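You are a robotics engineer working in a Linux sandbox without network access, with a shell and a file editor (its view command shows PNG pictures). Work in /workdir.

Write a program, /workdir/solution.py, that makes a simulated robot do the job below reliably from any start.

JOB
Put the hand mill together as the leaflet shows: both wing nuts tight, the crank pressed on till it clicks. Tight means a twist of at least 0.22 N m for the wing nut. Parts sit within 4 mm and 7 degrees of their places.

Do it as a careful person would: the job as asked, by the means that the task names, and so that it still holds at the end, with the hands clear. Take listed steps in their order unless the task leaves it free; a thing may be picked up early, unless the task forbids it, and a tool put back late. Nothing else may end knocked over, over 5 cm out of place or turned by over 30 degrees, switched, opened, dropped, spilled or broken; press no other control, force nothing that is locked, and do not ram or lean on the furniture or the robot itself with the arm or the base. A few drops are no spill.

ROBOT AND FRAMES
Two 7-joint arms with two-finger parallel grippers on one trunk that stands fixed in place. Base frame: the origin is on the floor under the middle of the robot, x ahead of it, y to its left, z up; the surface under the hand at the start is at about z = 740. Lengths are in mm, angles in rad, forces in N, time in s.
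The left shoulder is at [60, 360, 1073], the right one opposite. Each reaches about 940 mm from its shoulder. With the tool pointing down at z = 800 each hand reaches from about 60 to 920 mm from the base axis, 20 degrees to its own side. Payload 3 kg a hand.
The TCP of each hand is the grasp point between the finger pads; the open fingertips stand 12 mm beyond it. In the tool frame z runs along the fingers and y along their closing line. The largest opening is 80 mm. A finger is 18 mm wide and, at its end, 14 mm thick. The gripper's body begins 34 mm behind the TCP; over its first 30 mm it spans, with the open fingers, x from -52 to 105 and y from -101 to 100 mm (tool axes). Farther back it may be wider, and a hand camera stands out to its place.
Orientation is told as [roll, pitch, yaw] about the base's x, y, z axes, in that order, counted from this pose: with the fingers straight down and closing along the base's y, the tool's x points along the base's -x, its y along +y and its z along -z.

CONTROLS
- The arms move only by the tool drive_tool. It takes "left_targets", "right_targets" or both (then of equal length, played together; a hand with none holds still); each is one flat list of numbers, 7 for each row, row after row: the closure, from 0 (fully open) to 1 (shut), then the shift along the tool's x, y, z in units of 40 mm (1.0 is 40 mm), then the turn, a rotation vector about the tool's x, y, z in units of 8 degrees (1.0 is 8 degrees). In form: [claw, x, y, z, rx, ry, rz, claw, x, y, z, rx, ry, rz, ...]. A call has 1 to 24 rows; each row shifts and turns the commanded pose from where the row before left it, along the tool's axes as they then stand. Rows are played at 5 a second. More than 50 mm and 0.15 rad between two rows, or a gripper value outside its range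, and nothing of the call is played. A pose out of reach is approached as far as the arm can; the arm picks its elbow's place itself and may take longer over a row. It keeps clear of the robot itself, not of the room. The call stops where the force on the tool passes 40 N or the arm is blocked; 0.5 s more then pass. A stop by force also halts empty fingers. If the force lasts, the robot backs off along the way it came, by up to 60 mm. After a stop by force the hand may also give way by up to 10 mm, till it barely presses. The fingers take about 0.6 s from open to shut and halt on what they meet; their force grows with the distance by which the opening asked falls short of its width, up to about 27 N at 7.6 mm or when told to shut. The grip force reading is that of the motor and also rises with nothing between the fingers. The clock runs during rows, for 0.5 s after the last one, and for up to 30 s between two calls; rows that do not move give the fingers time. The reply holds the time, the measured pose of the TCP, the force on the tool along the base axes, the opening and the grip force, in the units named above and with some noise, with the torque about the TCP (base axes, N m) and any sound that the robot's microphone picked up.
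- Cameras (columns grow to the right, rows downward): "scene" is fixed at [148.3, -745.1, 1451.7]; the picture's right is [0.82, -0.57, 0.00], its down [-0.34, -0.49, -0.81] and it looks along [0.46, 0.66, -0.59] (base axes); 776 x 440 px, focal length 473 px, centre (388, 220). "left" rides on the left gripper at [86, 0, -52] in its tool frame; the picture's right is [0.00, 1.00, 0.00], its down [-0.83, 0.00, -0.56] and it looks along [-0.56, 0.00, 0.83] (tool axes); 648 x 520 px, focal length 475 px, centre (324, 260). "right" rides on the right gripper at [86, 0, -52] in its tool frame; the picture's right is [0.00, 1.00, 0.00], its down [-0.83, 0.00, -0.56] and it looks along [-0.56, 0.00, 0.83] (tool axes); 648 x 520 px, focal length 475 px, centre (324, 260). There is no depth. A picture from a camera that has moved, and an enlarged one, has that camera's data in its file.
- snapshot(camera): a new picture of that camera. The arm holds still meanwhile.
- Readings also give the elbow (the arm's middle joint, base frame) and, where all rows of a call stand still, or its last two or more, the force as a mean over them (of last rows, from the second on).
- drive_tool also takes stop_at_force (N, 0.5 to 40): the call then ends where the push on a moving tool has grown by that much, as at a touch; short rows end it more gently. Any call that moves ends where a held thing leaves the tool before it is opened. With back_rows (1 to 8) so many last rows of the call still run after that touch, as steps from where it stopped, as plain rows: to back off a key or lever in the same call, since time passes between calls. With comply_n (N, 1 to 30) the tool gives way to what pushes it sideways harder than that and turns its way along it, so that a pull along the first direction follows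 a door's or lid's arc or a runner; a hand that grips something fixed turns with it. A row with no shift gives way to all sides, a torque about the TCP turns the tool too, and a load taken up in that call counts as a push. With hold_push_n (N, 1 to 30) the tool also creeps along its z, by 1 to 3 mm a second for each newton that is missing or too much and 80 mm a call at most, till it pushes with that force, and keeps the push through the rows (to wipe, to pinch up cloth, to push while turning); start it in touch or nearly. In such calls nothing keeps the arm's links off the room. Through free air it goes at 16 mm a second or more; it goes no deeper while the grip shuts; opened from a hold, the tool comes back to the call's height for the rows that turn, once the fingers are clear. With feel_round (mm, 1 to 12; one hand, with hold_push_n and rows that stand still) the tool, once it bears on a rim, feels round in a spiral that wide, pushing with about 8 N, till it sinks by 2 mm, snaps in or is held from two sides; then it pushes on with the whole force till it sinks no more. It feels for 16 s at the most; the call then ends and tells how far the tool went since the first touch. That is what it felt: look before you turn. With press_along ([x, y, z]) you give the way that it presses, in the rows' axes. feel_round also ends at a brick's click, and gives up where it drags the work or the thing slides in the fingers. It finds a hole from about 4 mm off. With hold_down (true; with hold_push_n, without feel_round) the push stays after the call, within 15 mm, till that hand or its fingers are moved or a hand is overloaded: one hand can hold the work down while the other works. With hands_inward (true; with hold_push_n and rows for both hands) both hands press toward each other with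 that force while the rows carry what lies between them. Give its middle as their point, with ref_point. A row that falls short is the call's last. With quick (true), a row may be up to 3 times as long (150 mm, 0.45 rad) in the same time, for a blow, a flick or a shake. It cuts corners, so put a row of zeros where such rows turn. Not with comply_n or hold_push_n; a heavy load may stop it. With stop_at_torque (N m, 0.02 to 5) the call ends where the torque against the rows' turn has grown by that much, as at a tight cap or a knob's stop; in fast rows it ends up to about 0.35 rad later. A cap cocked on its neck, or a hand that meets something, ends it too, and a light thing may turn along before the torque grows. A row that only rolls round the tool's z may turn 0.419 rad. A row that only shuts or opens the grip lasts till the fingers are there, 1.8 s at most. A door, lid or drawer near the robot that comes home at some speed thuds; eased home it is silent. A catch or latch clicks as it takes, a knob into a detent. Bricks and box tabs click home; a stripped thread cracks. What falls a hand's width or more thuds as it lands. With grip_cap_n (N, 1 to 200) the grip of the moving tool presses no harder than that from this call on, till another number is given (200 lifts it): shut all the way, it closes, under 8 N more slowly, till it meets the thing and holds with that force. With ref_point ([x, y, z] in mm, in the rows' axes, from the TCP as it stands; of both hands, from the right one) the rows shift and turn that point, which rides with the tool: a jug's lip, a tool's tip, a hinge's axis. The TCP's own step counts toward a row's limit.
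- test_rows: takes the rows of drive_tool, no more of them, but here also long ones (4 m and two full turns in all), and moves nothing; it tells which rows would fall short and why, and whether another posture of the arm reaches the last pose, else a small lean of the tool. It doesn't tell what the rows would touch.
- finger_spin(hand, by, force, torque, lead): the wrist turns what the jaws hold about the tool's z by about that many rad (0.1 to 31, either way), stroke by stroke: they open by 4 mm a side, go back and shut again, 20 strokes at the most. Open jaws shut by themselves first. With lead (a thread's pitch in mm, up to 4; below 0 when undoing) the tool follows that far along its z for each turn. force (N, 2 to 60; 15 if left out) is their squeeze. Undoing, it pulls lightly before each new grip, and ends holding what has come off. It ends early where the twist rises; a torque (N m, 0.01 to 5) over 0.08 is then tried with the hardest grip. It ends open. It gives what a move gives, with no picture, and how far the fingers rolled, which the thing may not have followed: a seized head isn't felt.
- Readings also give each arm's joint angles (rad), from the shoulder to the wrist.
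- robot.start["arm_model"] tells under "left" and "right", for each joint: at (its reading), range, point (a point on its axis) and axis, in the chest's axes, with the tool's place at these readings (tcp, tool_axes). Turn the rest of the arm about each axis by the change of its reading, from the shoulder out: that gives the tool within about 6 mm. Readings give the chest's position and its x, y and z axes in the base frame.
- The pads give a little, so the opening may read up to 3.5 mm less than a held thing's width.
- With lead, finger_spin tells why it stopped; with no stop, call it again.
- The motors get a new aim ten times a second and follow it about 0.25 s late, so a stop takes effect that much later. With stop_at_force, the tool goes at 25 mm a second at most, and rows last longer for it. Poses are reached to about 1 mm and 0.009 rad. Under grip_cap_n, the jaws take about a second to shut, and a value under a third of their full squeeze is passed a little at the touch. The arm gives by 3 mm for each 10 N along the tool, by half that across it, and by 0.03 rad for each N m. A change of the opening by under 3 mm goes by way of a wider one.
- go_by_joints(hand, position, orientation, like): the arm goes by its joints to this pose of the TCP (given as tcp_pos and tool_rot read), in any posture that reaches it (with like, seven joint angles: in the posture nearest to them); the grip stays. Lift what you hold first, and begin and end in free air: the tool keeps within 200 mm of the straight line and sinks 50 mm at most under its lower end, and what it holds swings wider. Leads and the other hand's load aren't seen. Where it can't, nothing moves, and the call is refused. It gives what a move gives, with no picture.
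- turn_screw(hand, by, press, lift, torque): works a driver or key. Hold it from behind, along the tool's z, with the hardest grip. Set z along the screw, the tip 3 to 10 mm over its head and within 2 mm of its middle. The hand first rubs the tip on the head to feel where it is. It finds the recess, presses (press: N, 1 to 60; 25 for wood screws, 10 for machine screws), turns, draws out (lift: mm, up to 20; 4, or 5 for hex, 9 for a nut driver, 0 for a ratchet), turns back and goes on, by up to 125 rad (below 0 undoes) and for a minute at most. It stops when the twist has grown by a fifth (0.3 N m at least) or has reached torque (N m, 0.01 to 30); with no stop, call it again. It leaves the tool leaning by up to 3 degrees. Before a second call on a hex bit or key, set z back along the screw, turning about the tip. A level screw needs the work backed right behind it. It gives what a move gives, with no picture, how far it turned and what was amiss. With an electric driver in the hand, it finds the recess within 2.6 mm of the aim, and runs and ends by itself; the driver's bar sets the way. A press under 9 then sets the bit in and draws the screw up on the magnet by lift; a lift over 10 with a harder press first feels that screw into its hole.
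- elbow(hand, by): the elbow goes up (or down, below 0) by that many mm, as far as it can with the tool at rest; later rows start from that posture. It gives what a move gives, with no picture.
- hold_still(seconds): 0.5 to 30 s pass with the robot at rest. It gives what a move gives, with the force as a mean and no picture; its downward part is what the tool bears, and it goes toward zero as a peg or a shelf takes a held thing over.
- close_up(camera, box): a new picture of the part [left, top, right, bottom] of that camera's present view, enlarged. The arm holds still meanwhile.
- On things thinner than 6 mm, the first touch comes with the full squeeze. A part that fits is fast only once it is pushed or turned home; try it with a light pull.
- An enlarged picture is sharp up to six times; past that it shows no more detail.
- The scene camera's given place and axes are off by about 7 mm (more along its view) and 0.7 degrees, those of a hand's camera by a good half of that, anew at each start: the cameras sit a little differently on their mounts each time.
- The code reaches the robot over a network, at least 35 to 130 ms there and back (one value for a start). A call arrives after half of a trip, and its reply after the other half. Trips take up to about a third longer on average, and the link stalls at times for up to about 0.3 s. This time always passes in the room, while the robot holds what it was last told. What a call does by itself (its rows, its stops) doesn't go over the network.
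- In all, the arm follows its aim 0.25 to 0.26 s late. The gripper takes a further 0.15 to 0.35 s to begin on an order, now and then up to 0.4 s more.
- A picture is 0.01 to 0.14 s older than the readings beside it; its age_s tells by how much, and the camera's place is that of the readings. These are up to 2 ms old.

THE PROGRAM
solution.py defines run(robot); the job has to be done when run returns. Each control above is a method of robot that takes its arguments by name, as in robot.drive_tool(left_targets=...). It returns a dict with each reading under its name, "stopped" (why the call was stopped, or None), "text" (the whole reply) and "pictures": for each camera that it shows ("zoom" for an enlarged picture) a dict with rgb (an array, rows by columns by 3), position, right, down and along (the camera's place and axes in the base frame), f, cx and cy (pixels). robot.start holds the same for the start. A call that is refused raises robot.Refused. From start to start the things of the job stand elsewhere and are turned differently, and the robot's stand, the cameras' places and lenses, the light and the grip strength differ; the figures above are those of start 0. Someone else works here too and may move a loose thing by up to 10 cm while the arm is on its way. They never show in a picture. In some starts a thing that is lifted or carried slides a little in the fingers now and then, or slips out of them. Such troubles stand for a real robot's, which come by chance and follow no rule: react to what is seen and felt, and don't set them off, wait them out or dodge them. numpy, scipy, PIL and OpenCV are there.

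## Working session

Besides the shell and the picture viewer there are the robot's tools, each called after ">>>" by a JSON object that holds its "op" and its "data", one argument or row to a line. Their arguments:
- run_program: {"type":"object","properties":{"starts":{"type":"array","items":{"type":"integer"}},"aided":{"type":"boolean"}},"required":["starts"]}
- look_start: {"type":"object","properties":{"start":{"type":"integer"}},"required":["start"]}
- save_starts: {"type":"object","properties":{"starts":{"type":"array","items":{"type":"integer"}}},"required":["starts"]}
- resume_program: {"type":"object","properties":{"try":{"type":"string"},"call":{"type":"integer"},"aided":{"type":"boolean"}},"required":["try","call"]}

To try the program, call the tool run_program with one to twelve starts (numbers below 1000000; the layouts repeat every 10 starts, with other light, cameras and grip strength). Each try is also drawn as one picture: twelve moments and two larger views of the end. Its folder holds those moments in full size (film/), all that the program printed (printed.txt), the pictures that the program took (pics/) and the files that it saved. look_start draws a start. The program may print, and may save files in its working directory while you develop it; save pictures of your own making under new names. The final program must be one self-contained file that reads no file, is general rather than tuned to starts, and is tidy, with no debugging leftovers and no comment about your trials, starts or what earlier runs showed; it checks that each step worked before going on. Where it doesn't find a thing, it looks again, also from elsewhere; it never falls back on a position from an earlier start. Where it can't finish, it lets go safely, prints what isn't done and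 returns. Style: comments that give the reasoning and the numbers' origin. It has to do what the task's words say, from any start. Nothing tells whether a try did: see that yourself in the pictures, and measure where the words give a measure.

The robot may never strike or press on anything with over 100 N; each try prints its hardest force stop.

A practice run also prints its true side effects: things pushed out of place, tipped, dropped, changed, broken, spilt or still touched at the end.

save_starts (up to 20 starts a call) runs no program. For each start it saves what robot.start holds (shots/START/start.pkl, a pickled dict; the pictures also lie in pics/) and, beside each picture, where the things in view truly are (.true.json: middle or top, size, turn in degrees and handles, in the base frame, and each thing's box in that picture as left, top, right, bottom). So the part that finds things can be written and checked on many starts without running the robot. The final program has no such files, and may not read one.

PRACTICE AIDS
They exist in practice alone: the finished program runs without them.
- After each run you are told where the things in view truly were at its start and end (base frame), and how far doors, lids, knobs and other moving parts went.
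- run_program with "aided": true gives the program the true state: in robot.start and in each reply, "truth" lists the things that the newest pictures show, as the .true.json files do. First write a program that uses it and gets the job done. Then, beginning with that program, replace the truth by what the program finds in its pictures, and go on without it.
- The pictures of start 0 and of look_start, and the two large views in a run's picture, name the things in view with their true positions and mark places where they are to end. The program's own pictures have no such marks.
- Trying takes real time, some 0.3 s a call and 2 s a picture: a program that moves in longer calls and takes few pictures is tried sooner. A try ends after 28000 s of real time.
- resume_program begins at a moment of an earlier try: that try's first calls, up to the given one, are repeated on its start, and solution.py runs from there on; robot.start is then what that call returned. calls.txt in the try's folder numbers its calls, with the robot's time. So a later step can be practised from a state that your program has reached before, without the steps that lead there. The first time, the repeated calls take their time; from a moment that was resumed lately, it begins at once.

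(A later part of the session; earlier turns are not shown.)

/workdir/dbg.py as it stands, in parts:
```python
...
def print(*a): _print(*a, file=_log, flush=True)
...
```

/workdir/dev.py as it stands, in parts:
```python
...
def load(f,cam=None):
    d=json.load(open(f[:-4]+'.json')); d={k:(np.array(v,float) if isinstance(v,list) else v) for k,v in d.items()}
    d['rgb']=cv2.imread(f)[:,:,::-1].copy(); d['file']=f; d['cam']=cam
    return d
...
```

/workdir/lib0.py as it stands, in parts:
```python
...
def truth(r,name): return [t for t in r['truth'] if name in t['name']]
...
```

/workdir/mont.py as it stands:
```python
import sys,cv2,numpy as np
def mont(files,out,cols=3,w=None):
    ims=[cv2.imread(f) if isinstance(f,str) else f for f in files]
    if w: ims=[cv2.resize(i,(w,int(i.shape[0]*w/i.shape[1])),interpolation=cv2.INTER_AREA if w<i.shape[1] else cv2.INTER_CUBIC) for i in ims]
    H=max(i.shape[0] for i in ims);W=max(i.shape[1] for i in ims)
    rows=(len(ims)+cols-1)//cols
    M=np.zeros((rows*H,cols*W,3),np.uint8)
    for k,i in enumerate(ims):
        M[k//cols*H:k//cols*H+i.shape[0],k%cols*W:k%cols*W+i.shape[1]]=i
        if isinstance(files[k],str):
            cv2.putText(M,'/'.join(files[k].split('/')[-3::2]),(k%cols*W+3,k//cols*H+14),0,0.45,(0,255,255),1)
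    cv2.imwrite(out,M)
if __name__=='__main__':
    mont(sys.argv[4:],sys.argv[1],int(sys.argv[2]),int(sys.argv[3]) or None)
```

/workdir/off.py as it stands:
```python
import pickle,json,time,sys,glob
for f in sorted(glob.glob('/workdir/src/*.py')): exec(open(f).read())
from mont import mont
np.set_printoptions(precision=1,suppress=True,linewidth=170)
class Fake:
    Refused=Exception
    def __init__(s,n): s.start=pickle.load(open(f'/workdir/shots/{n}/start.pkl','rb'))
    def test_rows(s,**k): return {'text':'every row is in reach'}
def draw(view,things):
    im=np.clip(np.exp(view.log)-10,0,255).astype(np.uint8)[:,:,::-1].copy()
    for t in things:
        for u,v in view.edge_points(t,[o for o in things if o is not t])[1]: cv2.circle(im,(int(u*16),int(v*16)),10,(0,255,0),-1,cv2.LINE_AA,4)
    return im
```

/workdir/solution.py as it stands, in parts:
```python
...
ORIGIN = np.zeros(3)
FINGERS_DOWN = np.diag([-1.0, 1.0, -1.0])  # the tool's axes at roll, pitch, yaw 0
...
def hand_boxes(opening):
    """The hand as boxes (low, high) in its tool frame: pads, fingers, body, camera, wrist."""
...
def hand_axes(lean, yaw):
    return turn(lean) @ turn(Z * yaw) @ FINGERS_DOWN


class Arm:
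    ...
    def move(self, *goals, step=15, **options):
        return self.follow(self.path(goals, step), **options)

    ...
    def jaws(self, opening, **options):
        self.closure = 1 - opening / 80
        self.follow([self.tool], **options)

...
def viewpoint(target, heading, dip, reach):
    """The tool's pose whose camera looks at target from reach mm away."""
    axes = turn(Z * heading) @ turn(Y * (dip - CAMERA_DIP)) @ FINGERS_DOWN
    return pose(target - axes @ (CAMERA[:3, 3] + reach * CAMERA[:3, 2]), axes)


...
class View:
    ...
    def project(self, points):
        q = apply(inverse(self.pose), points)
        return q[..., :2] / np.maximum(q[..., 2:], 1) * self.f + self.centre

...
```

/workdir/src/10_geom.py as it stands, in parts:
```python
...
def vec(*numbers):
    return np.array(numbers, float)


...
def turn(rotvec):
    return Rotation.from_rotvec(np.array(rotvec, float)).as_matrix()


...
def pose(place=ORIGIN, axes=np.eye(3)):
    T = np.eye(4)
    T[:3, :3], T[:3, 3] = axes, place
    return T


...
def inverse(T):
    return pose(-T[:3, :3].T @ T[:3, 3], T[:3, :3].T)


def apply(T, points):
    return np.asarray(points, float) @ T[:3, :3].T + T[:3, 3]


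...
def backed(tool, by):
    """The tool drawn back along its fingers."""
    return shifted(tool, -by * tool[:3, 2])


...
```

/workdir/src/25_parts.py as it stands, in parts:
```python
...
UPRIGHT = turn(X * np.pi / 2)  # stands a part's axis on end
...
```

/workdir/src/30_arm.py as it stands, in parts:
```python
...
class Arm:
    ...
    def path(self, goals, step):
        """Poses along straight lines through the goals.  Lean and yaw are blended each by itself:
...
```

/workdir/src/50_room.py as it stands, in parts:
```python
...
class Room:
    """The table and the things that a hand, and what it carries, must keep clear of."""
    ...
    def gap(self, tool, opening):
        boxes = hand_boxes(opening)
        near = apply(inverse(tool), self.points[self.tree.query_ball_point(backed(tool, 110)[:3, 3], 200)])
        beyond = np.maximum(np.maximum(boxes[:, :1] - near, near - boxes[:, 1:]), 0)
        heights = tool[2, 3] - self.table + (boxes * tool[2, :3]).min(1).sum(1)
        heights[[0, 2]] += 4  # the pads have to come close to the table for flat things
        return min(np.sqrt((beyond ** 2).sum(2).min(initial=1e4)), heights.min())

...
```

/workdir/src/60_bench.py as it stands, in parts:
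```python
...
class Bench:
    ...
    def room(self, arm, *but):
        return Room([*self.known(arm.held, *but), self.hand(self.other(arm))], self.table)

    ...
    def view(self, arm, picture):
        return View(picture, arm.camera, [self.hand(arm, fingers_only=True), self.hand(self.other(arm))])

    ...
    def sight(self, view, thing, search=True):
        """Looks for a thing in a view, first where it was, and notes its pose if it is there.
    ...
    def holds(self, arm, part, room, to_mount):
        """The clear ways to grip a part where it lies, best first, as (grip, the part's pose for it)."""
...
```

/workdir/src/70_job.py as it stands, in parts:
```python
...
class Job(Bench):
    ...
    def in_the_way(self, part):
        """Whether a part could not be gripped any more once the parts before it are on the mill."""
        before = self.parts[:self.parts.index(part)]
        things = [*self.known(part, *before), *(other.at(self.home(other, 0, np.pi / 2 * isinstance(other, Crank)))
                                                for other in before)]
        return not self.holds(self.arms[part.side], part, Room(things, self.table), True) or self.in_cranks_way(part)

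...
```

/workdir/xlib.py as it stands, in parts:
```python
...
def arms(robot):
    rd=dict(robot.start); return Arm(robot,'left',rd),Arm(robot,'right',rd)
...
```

View /workdir/v/a.png

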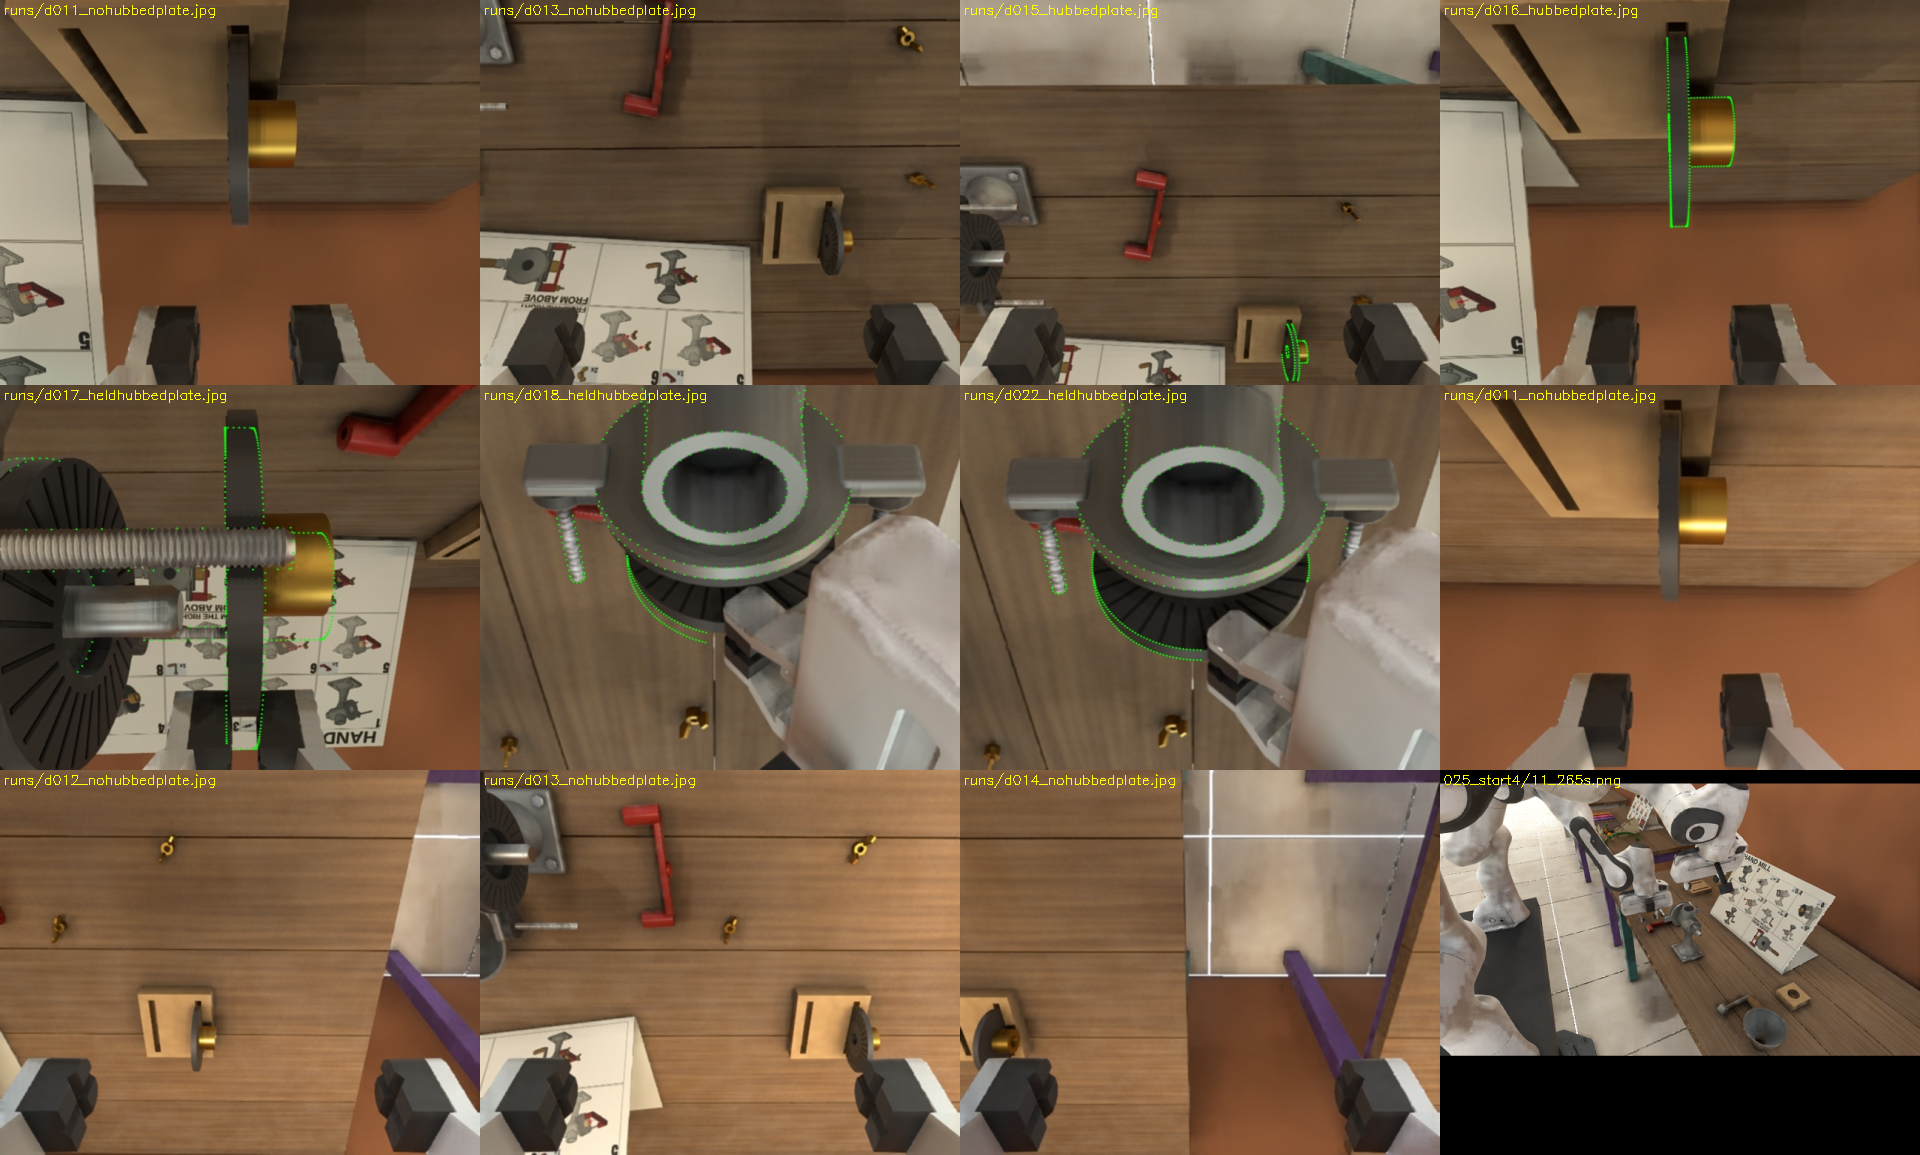

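```bash
cd /workdir; grep -h "pull\|snap\|push" runs/01[78]_start0/printed.txt | cut -c1-110 | tail -22
cat >> off.py <<'E'
MILLS={0:(650,-130),1:(650,-130),2:(650,-30),3:(650,-30),4:(650,-130),5:(650,-80),6:(700,-80),7:(650,-30),8:(650,-80),9:(650,70)}
def world(s):
    """A job whose things are where the start pictures show them, corrected by the truth."""
    import os
    j=Job(Fake(s)); f=f'/workdir/v/w{s}.pkl'; things=[j.mill,j.leaflet,j.block,j.rack,*j.parts]
    if os.path.exists(f):
        for t,T in zip(things,pickle.load(open(f,'rb'))): t.pose=T
    else:
        tr=[]
        for c in ('scene','left','right'):
            for t in json.load(open(f'/workdir/shots/{s}/pics/000_{c}.true.json'))['things']:
                if not any(u['centre']==t['centre'] for u in tr): tr.append(t)
        j.mill.pose=pose((*MILLS[s%10],880))
        v=j.view(j.arms['right'],j.robot.start['pictures']['right']); j.sight(v,j.leaflet); j.sight(v,j.block)
        for p in j.parts:
            t=[t for t in tr if p.name.split()[0] in t['name']][0]; tr.remove(t); a=np.radians(t['yaw'])
            R={'auger':turn(Z*a),'eared':np.eye(3),'hubbed':np.eye(3),'bridge':turn(Z*(a-np.pi/2)),'wing':turn(Z*(a+np.pi/2))@UPRIGHT,'crank':turn(Z*(a-np.pi))@turn(X*np.pi),'hopper':UPRIGHT}[p.name.split()[0]]
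            p.pose=pose(vec(*t['centre'])-R@p.shape.middle,R)
        j.rack.pose=j.parts[1].pose
        pickle.dump([t.pose for t in things],open(f,'wb'))
    for a in j.arms.values():
        a.readings[a.side+'_tcp_pos']=[560,520*a.sign,1080]; a.readings[a.side+'_tool_rot']=[0,0,0]
    return j
E
cat > t3.py <<'E'
exec(open('off.py').read())
for s in range(10):
    j=world(s); out=f'{s}: '
    for p in j.parts:
        arm=j.arms[p.side]
        if j.in_the_way(p):
            h=j.holds(arm,p,j.room(arm,p),False); R0=Room([j.mill],740); R=j.room(arm,p)
            g=lambda R,h:[round(min(R.gap(backed(T@gr.pose,b),gr.opening) for b in (0,25,50,70)),1) for gr,T in h[:4]]
            h0=j.holds(arm,p,R0,False)
            out+=f'{p.name} {apply(inverse(j.mill.pose),p.middle)[:2]} n={len(h)} {g(R,h)} mill only {len(h0)} {g(R0,h0)}; '
    print(out.replace('np.float64',''))
E
python3 t3.py
```

```text
push 407.3 [  94.9 -175.5    0.1] F [ 0.6  0.1 -0.9] T [ 0.   -0.05  0.  ] w 23.6 q [-0.44  0.76  0.63  1.62 -
push 408.7 [  94.4 -172.8    0.6] F [-0.5 -0.3 -0.8] T [-0.01 -0.05 -0.01] w 23.6 q [-0.44  0.76  0.63  1.62 -
push 410.1 [  94.7 -170.5    0.4] F [-0.4  0.8 -0.8] T [-0.01 -0.04  0.  ] w 23.6 q [-0.43  0.76  0.63  1.62 -
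push 411.4 [  94.4 -167.8    0.8] F [-0.4  0.3 -1.3] T [ 0.01 -0.08  0.04] w 23.6 q [-0.43  0.76  0.63  1.62 -
push 412.8 [  94.1 -164.8    1.3] F [ 0.8  0.1 -1.3] T [-0.03 -0.1  -0.03] w 23.6 q [-0.43  0.76  0.63  1.62 -
push 414.2 [  94.3 -162.9    0.5] F [-0.1  0.4 -1.7] T [ 0.   -0.03  0.  ] w 23.6 q [-0.42  0.76  0.63  1.62 -
push 415.6 [  94.6 -160.7    1.4] F [-0.3 -0.1 -2. ] T [-0.01 -0.11 -0.01] w 23.6 q [-0.42  0.76  0.63  1.61 -
push 417.2 [  94.5 -159.5    1.2] F [ 0.2 -1.3 -1.5] T [-0.01 -0.06  0.1 ] w 23.6 q [-0.41  0.76  0.63  1.62 -
push 418.6 [  94.2 -156.3    0.9] F [ 0.3 -2.3 -1. ] T [-0.01  0.04  0.23] w 23.6 q [-0.41  0.76  0.63  1.62 -
push 419.9 [  95.1 -154.6    1.3] F [ 3.5 -4.8 -2.8] T [-0.01 -0.03  0.11] w 23.6 q [-0.41  0.76  0.63  1.61 -
push 421.3 [  95.2 -154.4    1.3] F [  4. -10.  -1.] T [-0.01 -0.08  0.25] w 23.6 q [-0.41  0.76  0.63  1.61 -
push 422.7 [  96.1 -153.9    2. ] F [  2.1 -11.1  -1.7] T [-0.03 -0.08  0.31] w 23.6 q [-0.4   0.76  0.63  1.6
push 424.1 [  96.2 -153.7    2. ] F [  2.1 -14.9  -1.1] T [ 0.01 -0.04  0.32] w 23.6 q [-0.4   0.76  0.63  1.6
pull 421.8 [  92.9 -152.1  -95.7] F [-0.4  0.4 -1.1] T [-0.04 -0.05  0.02] w 0.0 q [-0.34  0.92  0.53  1.58 -0
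pull 423.1 [  93.  -153.6  -94.8] F [-0.9  0.5  0.1] T [-0.01 -0.03  0.03] w 0.0 q [-0.34  0.92  0.53  1.58 -0
pull 424.5 [  92.1 -155.3  -94.9] F [ 0.8 -0.5  0.7] T [-0.01 -0.01  0.02] w 0.0 q [-0.34  0.91  0.53  1.59 -0
pull 425.9 [  93.1 -157.1  -95.8] F [-0.4 -0.1 -0.7] T [-0.04  0.   -0.02] w 0.0 q [-0.34  0.92  0.53  1.59 -0
pull 427.2 [  93.2 -160.2  -95.9] F [ 0.  -0.2 -0.3] T [-0.02  0.01  0.03] w 0.0 q [-0.35  0.92  0.53  1.59 -0
pull 428.6 [  92.8 -162.4  -96. ] F [-0.1  0.3 -0.2] T [ 0.03 -0.02  0.02] w 0.0 q [-0.35  0.92  0.53  1.59 -0
pull 429.9 [  92.6 -164.4  -95.8] F [-0.1  0.2  0.9] T [-0.02  0.    0.  ] w 0.0 q [-0.35  0.92  0.53  1.59 -0
pull 431.3 [  92.9 -166.1  -96.2] F [-0.4  0.2 -0.3] T [ 0.   -0.06  0.01] w 0.0 q [-0.36  0.92  0.53  1.59 -0
pull 432.7 [  92.4 -168.2  -97.1] F [-0.3 -0.2  0.9] T [ 0.01 -0.04  0.  ] w 0.0 q [-0.36  0.92  0.53  1.59 -0
0: 
1: wing nut [-44.  70.] n=0 [] mill only 0 []; crank [ -54. -264.] n=9 [(7.0), (7.0), (7.0), (4.2)] mill only 13 [(5.2), (7.0), (7.0), (7.0)]; 
2: wing nut [ 67. 163.] n=6 [(9.0), (9.0), (6.0), (6.1)] mill only 6 [(9.0), (9.0), (6.1), (6.1)]; 
3: wing nut [ 30. 116.] n=1 [(6.1)] mill only 1 [(6.1)]; 
4: hopper [   3. -205.] n=26 [(46.2), (39.9), (38.4), (46.2)] mill only 26 [(46.2), (39.9), (38.4), (46.2)]; 
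5: 
6: 
7: wing nut [-64.  90.] n=0 [] mill only 0 []; 
8: 
9: wing nut [-4. 49.] n=0 [] mill only 0 []; 
```

```bash
cd /workdir; cat > e2.py <<'E'
def run(robot):
    j=Job(robot); L,R=j.arms['left'],j.arms['right']
    R.move(pose((560,-450,1080),FINGERS_DOWN),step=35)
    P=vec(620,60,960)
    R.move(viewpoint(P+Z*100,np.pi/2,0.0,520),step=35)
    L.jaws(30)
    for i,yaw in enumerate((0,-np.pi/2,-np.pi)):
        L.move(pose(P,hand_axes(ORIGIN,yaw)),step=35)
        v=j.view(R,robot.close_up(camera='right',box=[140,90,508,385])['pictures']['zoom'])
        im=np.clip(np.exp(v.log)-10,0,255).astype(np.uint8)[:,:,::-1].copy(); im=cv2.resize(im,None,fx=1.5,fy=1.5)
        for lo,hi in hand_boxes(L.opening):
            c=np.array(list(itertools.product(*zip(lo,hi)))); px=v.project(apply(L.tool,c))*1.5
            for a in range(8):
                for b in range(a):
                    if bin(a^b).count('1')==1: cv2.line(im,tuple(px[a].astype(int)),tuple(px[b].astype(int)),(0,255,0),1)
        cv2.imwrite(f'h{i}.jpg',im[::-1,::-1])
E
cat src/*.py e2.py > solution.py
```

```text
(no output)
```

>>> {"op": "run_program", "data": {
  "starts": [0],
  "aided": true
}}

```text
start 0: the program ran to its end; ended at 17 s after 9 calls; force stops 0; side effects: none; picture: runs/026_start0/film.png
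truly, at the start (base frame, mm): mill auger middle [566.0, 243.0, 758.0], turned -13.0 degrees; eared grinding plate middle [910.0, 178.0, 787.0], turned 0.0 degrees; hubbed grinding plate middle [910.0, 253.0, 786.0], turned 121.0 degrees; mill bridge middle [684.0, 26.0, 750.0], turned 73.0 degrees; mill hopper middle [820.0, -364.0, 782.0], turned 80.0 degrees; wing nut middle [842.0, 361.0, 751.0], turned -107.0 degrees; wing nut middle [671.0, 304.0, 751.0], turned -131.0 degrees; mill crank middle [660.0, -440.0, 752.0], turned 153.0 degrees
truly, at the end (base frame, mm): mill auger middle [566.0, 243.0, 758.0], turned -13.0 degrees; eared grinding plate middle [910.0, 178.0, 787.0], turned 0.0 degrees; hubbed grinding plate middle [910.0, 253.0, 786.0], turned 121.0 degrees; mill bridge middle [684.0, 26.0, 750.0], turned 73.0 degrees; mill hopper middle [820.0, -364.0, 782.0], turned 80.0 degrees; wing nut middle [842.0, 361.0, 751.0], turned -107.0 degrees; wing nut middle [671.0, 304.0, 751.0], turned -131.0 degrees; mill crank middle [660.0, -440.0, 752.0], turned 153.0 degrees; leaflet middle [1027.0, -74.0, 873.0], turned -95.0 degrees
```

```bash
cd /workdir; R=$(ls -d runs/*_start0 | tail -1); python3 mont.py v/a.png 3 660 $R/h?.jpg
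```

```text
(no output)
```

View /workdir/v/a.png

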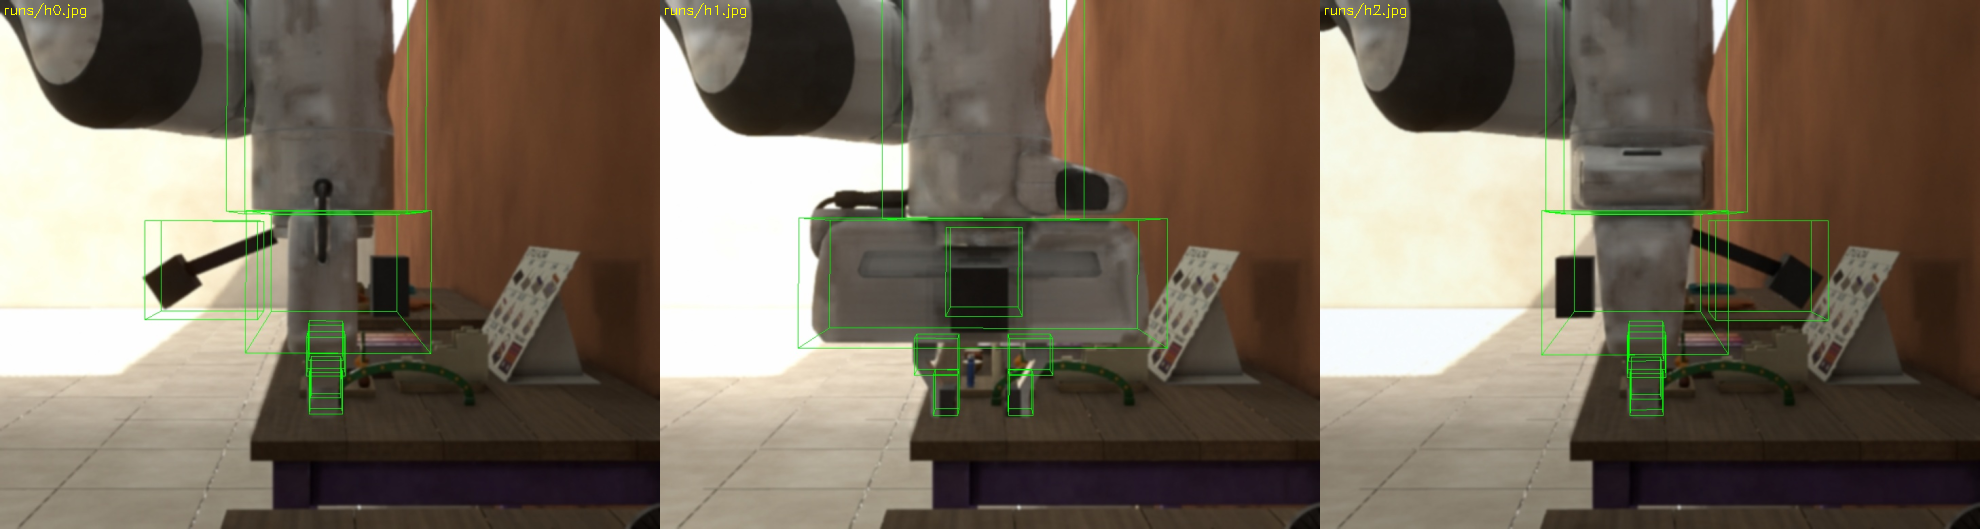

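```bash
cd /workdir; wc -l src/*.py dbg.py off.py; cat mk.sh; cat src/10_geom.py src/20_shape.py src/25_parts.py
```

```text
   95 src/10_geom.py
  133 src/20_shape.py
  113 src/25_parts.py
  126 src/27_grips.py
  112 src/30_arm.py
  268 src/40_vision.py
   68 src/50_room.py
  256 src/60_bench.py
  219 src/70_job.py
   87 dbg.py
   36 off.py
 1513 total
cd /workdir; if [ "$1" = final ]; then cat src/*.py > solution.py; else cat src/*.py dbg.py $1 > solution.py; fi; python3 -c "exec(open('solution.py').read())"
import copy
import functools
import itertools
import re

import cv2
import numpy as np
from scipy.spatial import cKDTree
from scipy.spatial.transform import Rotation

# ----------------------------------------------------------------------------
# Geometry.  Millimetres and radians; a pose is a 4 x 4 matrix.
# ----------------------------------------------------------------------------
X, Y, Z = np.eye(3)
ORIGIN = np.zeros(3)
FINGERS_DOWN = np.diag([-1.0, 1.0, -1.0])  # the tool's axes at roll, pitch, yaw 0


def vec(*numbers):
    return np.array(numbers, float)


def norm(v):
    return float(np.linalg.norm(v))


def unit(v):
    v = np.asarray(v, float)
    return v / np.maximum(np.linalg.norm(v, axis=-1, keepdims=True), 1e-12)


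def turn(rotvec):
    return Rotation.from_rotvec(np.array(rotvec, float)).as_matrix()


def turn_vector(matrix):
    return Rotation.from_matrix(matrix).as_rotvec()


def pose(place=ORIGIN, axes=np.eye(3)):
    T = np.eye(4)
    T[:3, :3], T[:3, 3] = axes, place
    return T


def squared_up(T):
    """T without the rounding errors that pile up in its axes."""
    return pose(T[:3, 3], turn(turn_vector(T[:3, :3])))


def inverse(T):
    return pose(-T[:3, :3].T @ T[:3, 3], T[:3, :3].T)


def apply(T, points):
    return np.asarray(points, float) @ T[:3, :3].T + T[:3, 3]


def shifted(T, by):
    return pose(T[:3, 3] + by, T[:3, :3])


def backed(tool, by):
    """The tool drawn back along its fingers."""
    return shifted(tool, -by * tool[:3, 2])


def rolled(T, angle):
    """T turned about its own y, which is the axis of the mill and of every part."""
    return T @ pose(ORIGIN, turn(Y * angle))


def distance(A, B):
    return norm(A[:3, 3] - B[:3, 3])


def angle_between(a, b):
    return float(np.arctan2(norm(np.cross(a, b)), np.dot(a, b)))


def nudge(six):
    """The pose that shifts by six[:3] and turns by six[3:]."""
    return pose(six[:3], turn(six[3:]))


def axes_from(z, x):
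    """Right-handed axes with this z and with x as near to the given one as can be."""
    z = unit(z)
    x = unit(np.asarray(x, float) - z * np.dot(x, z))
    return np.column_stack([x, np.cross(z, x), z])


def wrap(angle, period=2 * np.pi):
    return (angle + period / 2) % period - period / 2


# ----------------------------------------------------------------------------
# Shapes: turned solids and slabs, with the edges that they show to a camera.
# ----------------------------------------------------------------------------
def circle(origin, frame, radius, height, count):
    angle = np.arange(count) * 2 * np.pi / count
    return origin + np.column_stack([radius * np.cos(angle), radius * np.sin(angle), 0 * angle + height]) @ frame.T


class Shape:
    def __init__(self, colour="grey"):
        self.cones, self.rings, self.slabs, self.lines = [], [], [], []
        self.lumps = []  # (colour, corners) of convex pieces, for silhouettes
        self.skin = np.zeros((0, 3))  # points on the surface, for clearances
        self.colour = colour

    def paint(self, colour):
        """Sets the colour of the pieces that are added next."""
        self.colour = colour
        return self

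    def middle(self):
        return (self.skin.min(0) + self.skin.max(0)) / 2

    def size(self):
        return 2 * np.linalg.norm(self.skin - self.middle, axis=1).max()

    def cover(self, points):
        """Adds skin points; of those that share a 5 mm cell, one is enough."""
        points = np.vstack([self.skin, points])
        self.skin = points[np.unique(np.round(points / 5), axis=0, return_index=True)[1]]

    def turned(self, origin, axis, profile, edges=True):
        """Adds a solid of revolution; profile: (radius, height), anticlockwise round the material."""
        origin, axis, profile = vec(*origin), vec(*axis), np.array(profile, float)
        frame = axes_from(axis, X if abs(axis[0]) < 0.9 else Y)
        steps = np.diff(profile, axis=0)
        normals = unit(np.column_stack([steps[:, 1], -steps[:, 0]]))
        for a, b, normal in zip(profile, profile[1:], normals):
            self.cones.append((origin, frame, a, b, normal, edges))
            if normal[0] > 0:
                self.lumps.append((self.colour, np.vstack([circle(origin, frame, *end, 16) for end in (a, b)])))
            self.cover(np.vstack([circle(origin, frame, r, h, int(r) + 6)
                                  for r, h in np.linspace(a, b, int(norm(b - a) / 6) + 2)]))
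        closed = np.allclose(profile[0], profile[-1])
        for i in range(0 if closed else 1, len(normals)):
            # A bend of under 30 degrees shows no crease.
            if edges and profile[i, 0] > 0 and normals[i - 1] @ normals[i] < 0.87:
                self.rings.append((origin, frame, profile[i], unit(normals[i - 1] + normals[i])))
        return self

    def rod(self, origin, axis, radius, start, end, bore=0.0, edges=True):
        profile = [(bore, start), (radius, start), (radius, end), (bore, end)]
        return self.turned(origin, axis, profile + profile[:1] if bore else profile, edges)

    def slab(self, corners, thickness, edges=True):
        """Adds a convex polygon, given by its corners, drawn out to both sides."""
        corners = np.array(corners, float)
        sides = np.roll(corners, -1, axis=0) - corners
        face = unit(np.cross(sides[0], sides[1]))
        outs, half = unit(np.cross(sides, face)), face * thickness / 2
        normals = np.vstack([outs, face, -face])
        spots = np.vstack([corners, corners[0] + half, corners[0] - half])
        self.slabs.append((normals, (normals * spots).sum(1)))
        self.lumps.append((self.colour, np.vstack([corners - half, corners + half])))
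        step = max(5, np.abs(sides).max() / 20)
        rim = np.vstack([np.linspace(c, c + s, int(norm(s) / step) + 2) for c, s in zip(corners, sides)])
        inward = np.linspace(rim, corners.mean(0), int(np.abs(sides).max() / step / 2) + 1).reshape(-1, 3)
        self.cover(np.vstack([inward - half, inward + half]))
        for i, corner in enumerate(corners if edges else ()):
            self.lines.append((corner - half, corner + half, unit(outs[i - 1] + outs[i])))
            for s in (-1, 1):
                self.lines.append((corner + s * half, corner + sides[i] + s * half, unit(outs[i] + s * face)))
        return self

    def box(self, low, high, edges=True):
        (x0, y0, z0), (x1, y1, z1) = low, high
        z = (z0 + z1) / 2
        return self.slab([(x0, y0, z), (x1, y0, z), (x1, y1, z), (x0, y1, z)], abs(z1 - z0), edges)

    def outline(self, eye, spacing):
        """Points on the creases and on the outlines seen from eye: place, tangent, outward way."""
        parts, lines = [], list(self.lines)
        for origin, frame, (r, h), out in self.rings:
            radial = circle(np.zeros(3), frame, 1, 0, max(12, int(2 * np.pi * r / spacing)))
            parts.append((origin + r * radial + h * frame[:, 2], np.cross(frame[:, 2], radial),
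                          out[0] * radial + out[1] * frame[:, 2]))
        for origin, frame, a, b, normal, edges in self.cones:
            if not edges or normal[0] < 0.3:
                continue
            e = (eye - origin) @ frame
            grazing = (a[0] - normal[1] * (e[2] - a[1]) / normal[0]) / max(np.hypot(*e[:2]), 1e-6)
            for side in (-1, 1) if abs(grazing) < 1 else ():
                angle = np.arctan2(e[1], e[0]) + side * np.arccos(grazing)
                radial = frame @ vec(np.cos(angle), np.sin(angle), 0)
                lines.append((*(origin + r * radial + h * frame[:, 2] for r, h in (a, b)),
                              normal[0] * radial + normal[1] * frame[:, 2]))
        for a, b, out in lines:
            count = int(norm(b - a) / spacing)
            if count:
                share = (np.arange(count)[:, None] + 0.5) / count
                parts.append((a + share * (b - a), np.tile(unit(b - a), (count, 1)),
                              np.tile(out, (count, 1))))
        return [np.vstack(column) for column in zip(*parts)]

    def hides(self, points, eye):
        """Which of the points have some of this shape between them and the eye."""
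        hidden = np.zeros(len(points), bool)
        rays = eye - points
        with np.errstate(all="ignore"):
            for origin, frame, a, b, _, _ in self.cones:
                p, d = (points - origin) @ frame, rays @ frame
                if abs(a[1] - b[1]) < 1e-6:
                    t = (a[1] - p[:, 2]) / d[:, 2]
                    r = np.hypot(p[:, 0] + t * d[:, 0], p[:, 1] + t * d[:, 1])
                    hidden |= (t > 0) & (t < 1) & ((r - a[0]) * (r - b[0]) <= 0)
                    continue
                slope = (b[0] - a[0]) / (b[1] - a[1])
                r, dr = a[0] + slope * (p[:, 2] - a[1]), slope * d[:, 2]
                qa = d[:, 0] ** 2 + d[:, 1] ** 2 - dr ** 2
                qb = p[:, 0] * d[:, 0] + p[:, 1] * d[:, 1] - r * dr
                root = np.sqrt(qb ** 2 - qa * (p[:, 0] ** 2 + p[:, 1] ** 2 - r ** 2))
                for t in ((-qb - root) / qa, (-qb + root) / qa):
                    h = p[:, 2] + t * d[:, 2]
                    hidden |= (t > 0) & (t < 1) & ((h - a[1]) * (h - b[1]) <= 0)
            for normals, offsets in self.slabs:
                rate = rays @ normals.T
                t = (offsets - points @ normals.T) / rate
                enter, leave = np.where(rate < 0, t, -np.inf).max(1), np.where(rate >= 0, t, np.inf).min(1)
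                hidden |= (enter < leave) & (leave > 0) & (enter < 1)
        return hidden


# ----------------------------------------------------------------------------
# The mill and its parts.  Sizes were measured in enlarged pictures.
# The mill's frame lies in the middle of its flange: y along the studs, z up.
# A part's frame has y along its axis; it goes on towards -y.
# ----------------------------------------------------------------------------
AXIS_HEIGHT = 140  # of the mill's axis over the table
STUD_X = 60
UPRIGHT = turn(X * np.pi / 2)  # stands a part's axis on end


def mill_shape():
    shape = Shape().turned(ORIGIN, Y, [
        (7.3, -109.8), (15, -109.8), (15, -91.4), (26, -91.4), (26, -6), (45.8, -6), (45.8, 0),
        (19, 0), (19, -85), (7.3, -85), (7.3, -109.8)])
    shape.rod((0, -48, 0), Z, 23, 5, 51.8, bore=17.3)
    for side in (-1, 1):
        shape.rod((side * STUD_X, 0, 0), Y, 3, -2, 59)
        shape.box((side * 40, -8, -11), (side * 72, -0.3, 11), edges=False)
    shape.turned((0, -39, 0), Z, [(32, -129), (18, -105), (15, -70), (19, -20)], edges=False)
    return shape.box((-45, -84, -AXIS_HEIGHT), (45, 6, -129), edges=False)


def auger_shape():
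    shape = Shape().turned(ORIGIN, Y, [
        (0, 0), (3.3, 0), (5.5, 2.2), (5.5, 17.3), (6.9, 19.3), (6.9, 47), (13.9, 47), (13.9, 50), (0, 50)])
    shape.rod(ORIGIN, Y, 17, 53, 127, edges=False)  # stands for the helix, whose turn is not known
    return shape.turned(ORIGIN, Y, [(0, 127), (18, 127), (18, 130), (7.9, 130), (7.9, 163.7), (5.6, 166), (0, 166)])


def eared_shape():
    shape = Shape().rod(ORIGIN, Y, 45, -3.5, 3.5, bore=20)
    for side in (-1, 1):
        shape.rod((side * STUD_X, 0, 0), Y, 10.6, -3.5, 3.5, bore=3.5)
        shape.box((side * 40, -3.4, -6), (side * 55, 3.4, 6), edges=False)
    return shape


def hubbed_shape():
    shape = Shape().rod(ORIGIN, Y, 44, 0, 7, bore=8.4).paint("brass")
    return shape.turned(ORIGIN, Y, [(16, 7), (16, 28), (8.4, 28), (8.4, 7)])


def bridge_shape():
    shape = Shape("red").box((-55, 31, -9), (55, 37.9, 9)).rod(ORIGIN, Y, 9, 37, 42)
    for side in (-1, 1):
        shape.rod((side * STUD_X, 0, 0), Y, 10, 0, 38, bore=3.4)
    return shape


def nut_shape():
    shape = Shape("brass").rod(ORIGIN, Y, 7.5, 0, 9.5, bore=3.3)
    for side in (-1, 1):
        wing = [(5.1, 0.5), (17.7, 9.5), (17.7, 21), (11, 21), (5.1, 9.5)]
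        shape.slab([(0, y, side * r) for r, y in wing], 3.3)
    return shape


def crank_shape():
    shape = Shape().turned(ORIGIN, Y, [(0, 18), (5.8, 18), (5.8, 0), (13.2, 0), (13.2, 19), (10.3, 22), (0, 22)])
    shape.box((10, 6, -5), (98, 15, 5)).paint("wood")
    return shape.turned((95, 0, 0), Y, [(0, 15), (8.8, 15), (12.2, 29.5), (12.2, 75), (8.8, 85), (0, 85)])


def hopper_shape():
    return Shape().turned(ORIGIN, Y, [
        (14.3, 0), (16.8, 0), (16.8, 22), (54, 77.5), (54, 85), (50.4, 85), (50.4, 76), (14.3, 19), (14.3, 0)])


def leaflet_shape():
    shape = Shape().slab([(0, -211, 0), (0, 211, 0), (151, 211, 261), (151, -211, 261)], 3)
    return shape.box((0, -211, 0), (170, 211, 2), edges=False)


def hand_boxes(opening):
    """The hand as boxes (low, high) in its tool frame: pads, fingers, body, camera, wrist."""
    gap = opening / 2
    boxes = [((-9.5, gap, -12), (9.5, gap + 14.5, 12)), ((-11, gap, -34), (11, gap + 26, -12))]
    boxes += [((x0, -y1, z0), (x1, -y0, z1)) for (x0, y0, z0), (x1, y1, z1) in boxes]
    boxes += [((-52, -101, -105), (40, 101, -34)), ((40, -25, -100), (106, 25, -42)),
              ((-55, -55, -260), (55, 55, -105))]
    return np.array(boxes, float)


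def hand_shape(opening, fingers_only=False):
    shape = Shape()
    for low, high in hand_boxes(opening)[:4 if fingers_only else None]:
        shape.box(low, high, edges=False)
    return shape


class Thing:
    """Something on the table.  Its rests are the poses it can lie in, each with the period of
    its looks as it is turned about the vertical."""

    def __init__(self, name, shape, *rests):
        self.name, self.shape, self.rests = name, shape, rests
        self.pose = None

    @property
    def middle(self):
        return apply(self.pose, self.shape.middle)

    def at(self, T):
        """A copy at another pose."""
        other = copy.copy(self)
        other.pose = T
        return other


def resting(height, axes=np.eye(3), period=2 * np.pi):
    return pose(Z * height, axes), period
```

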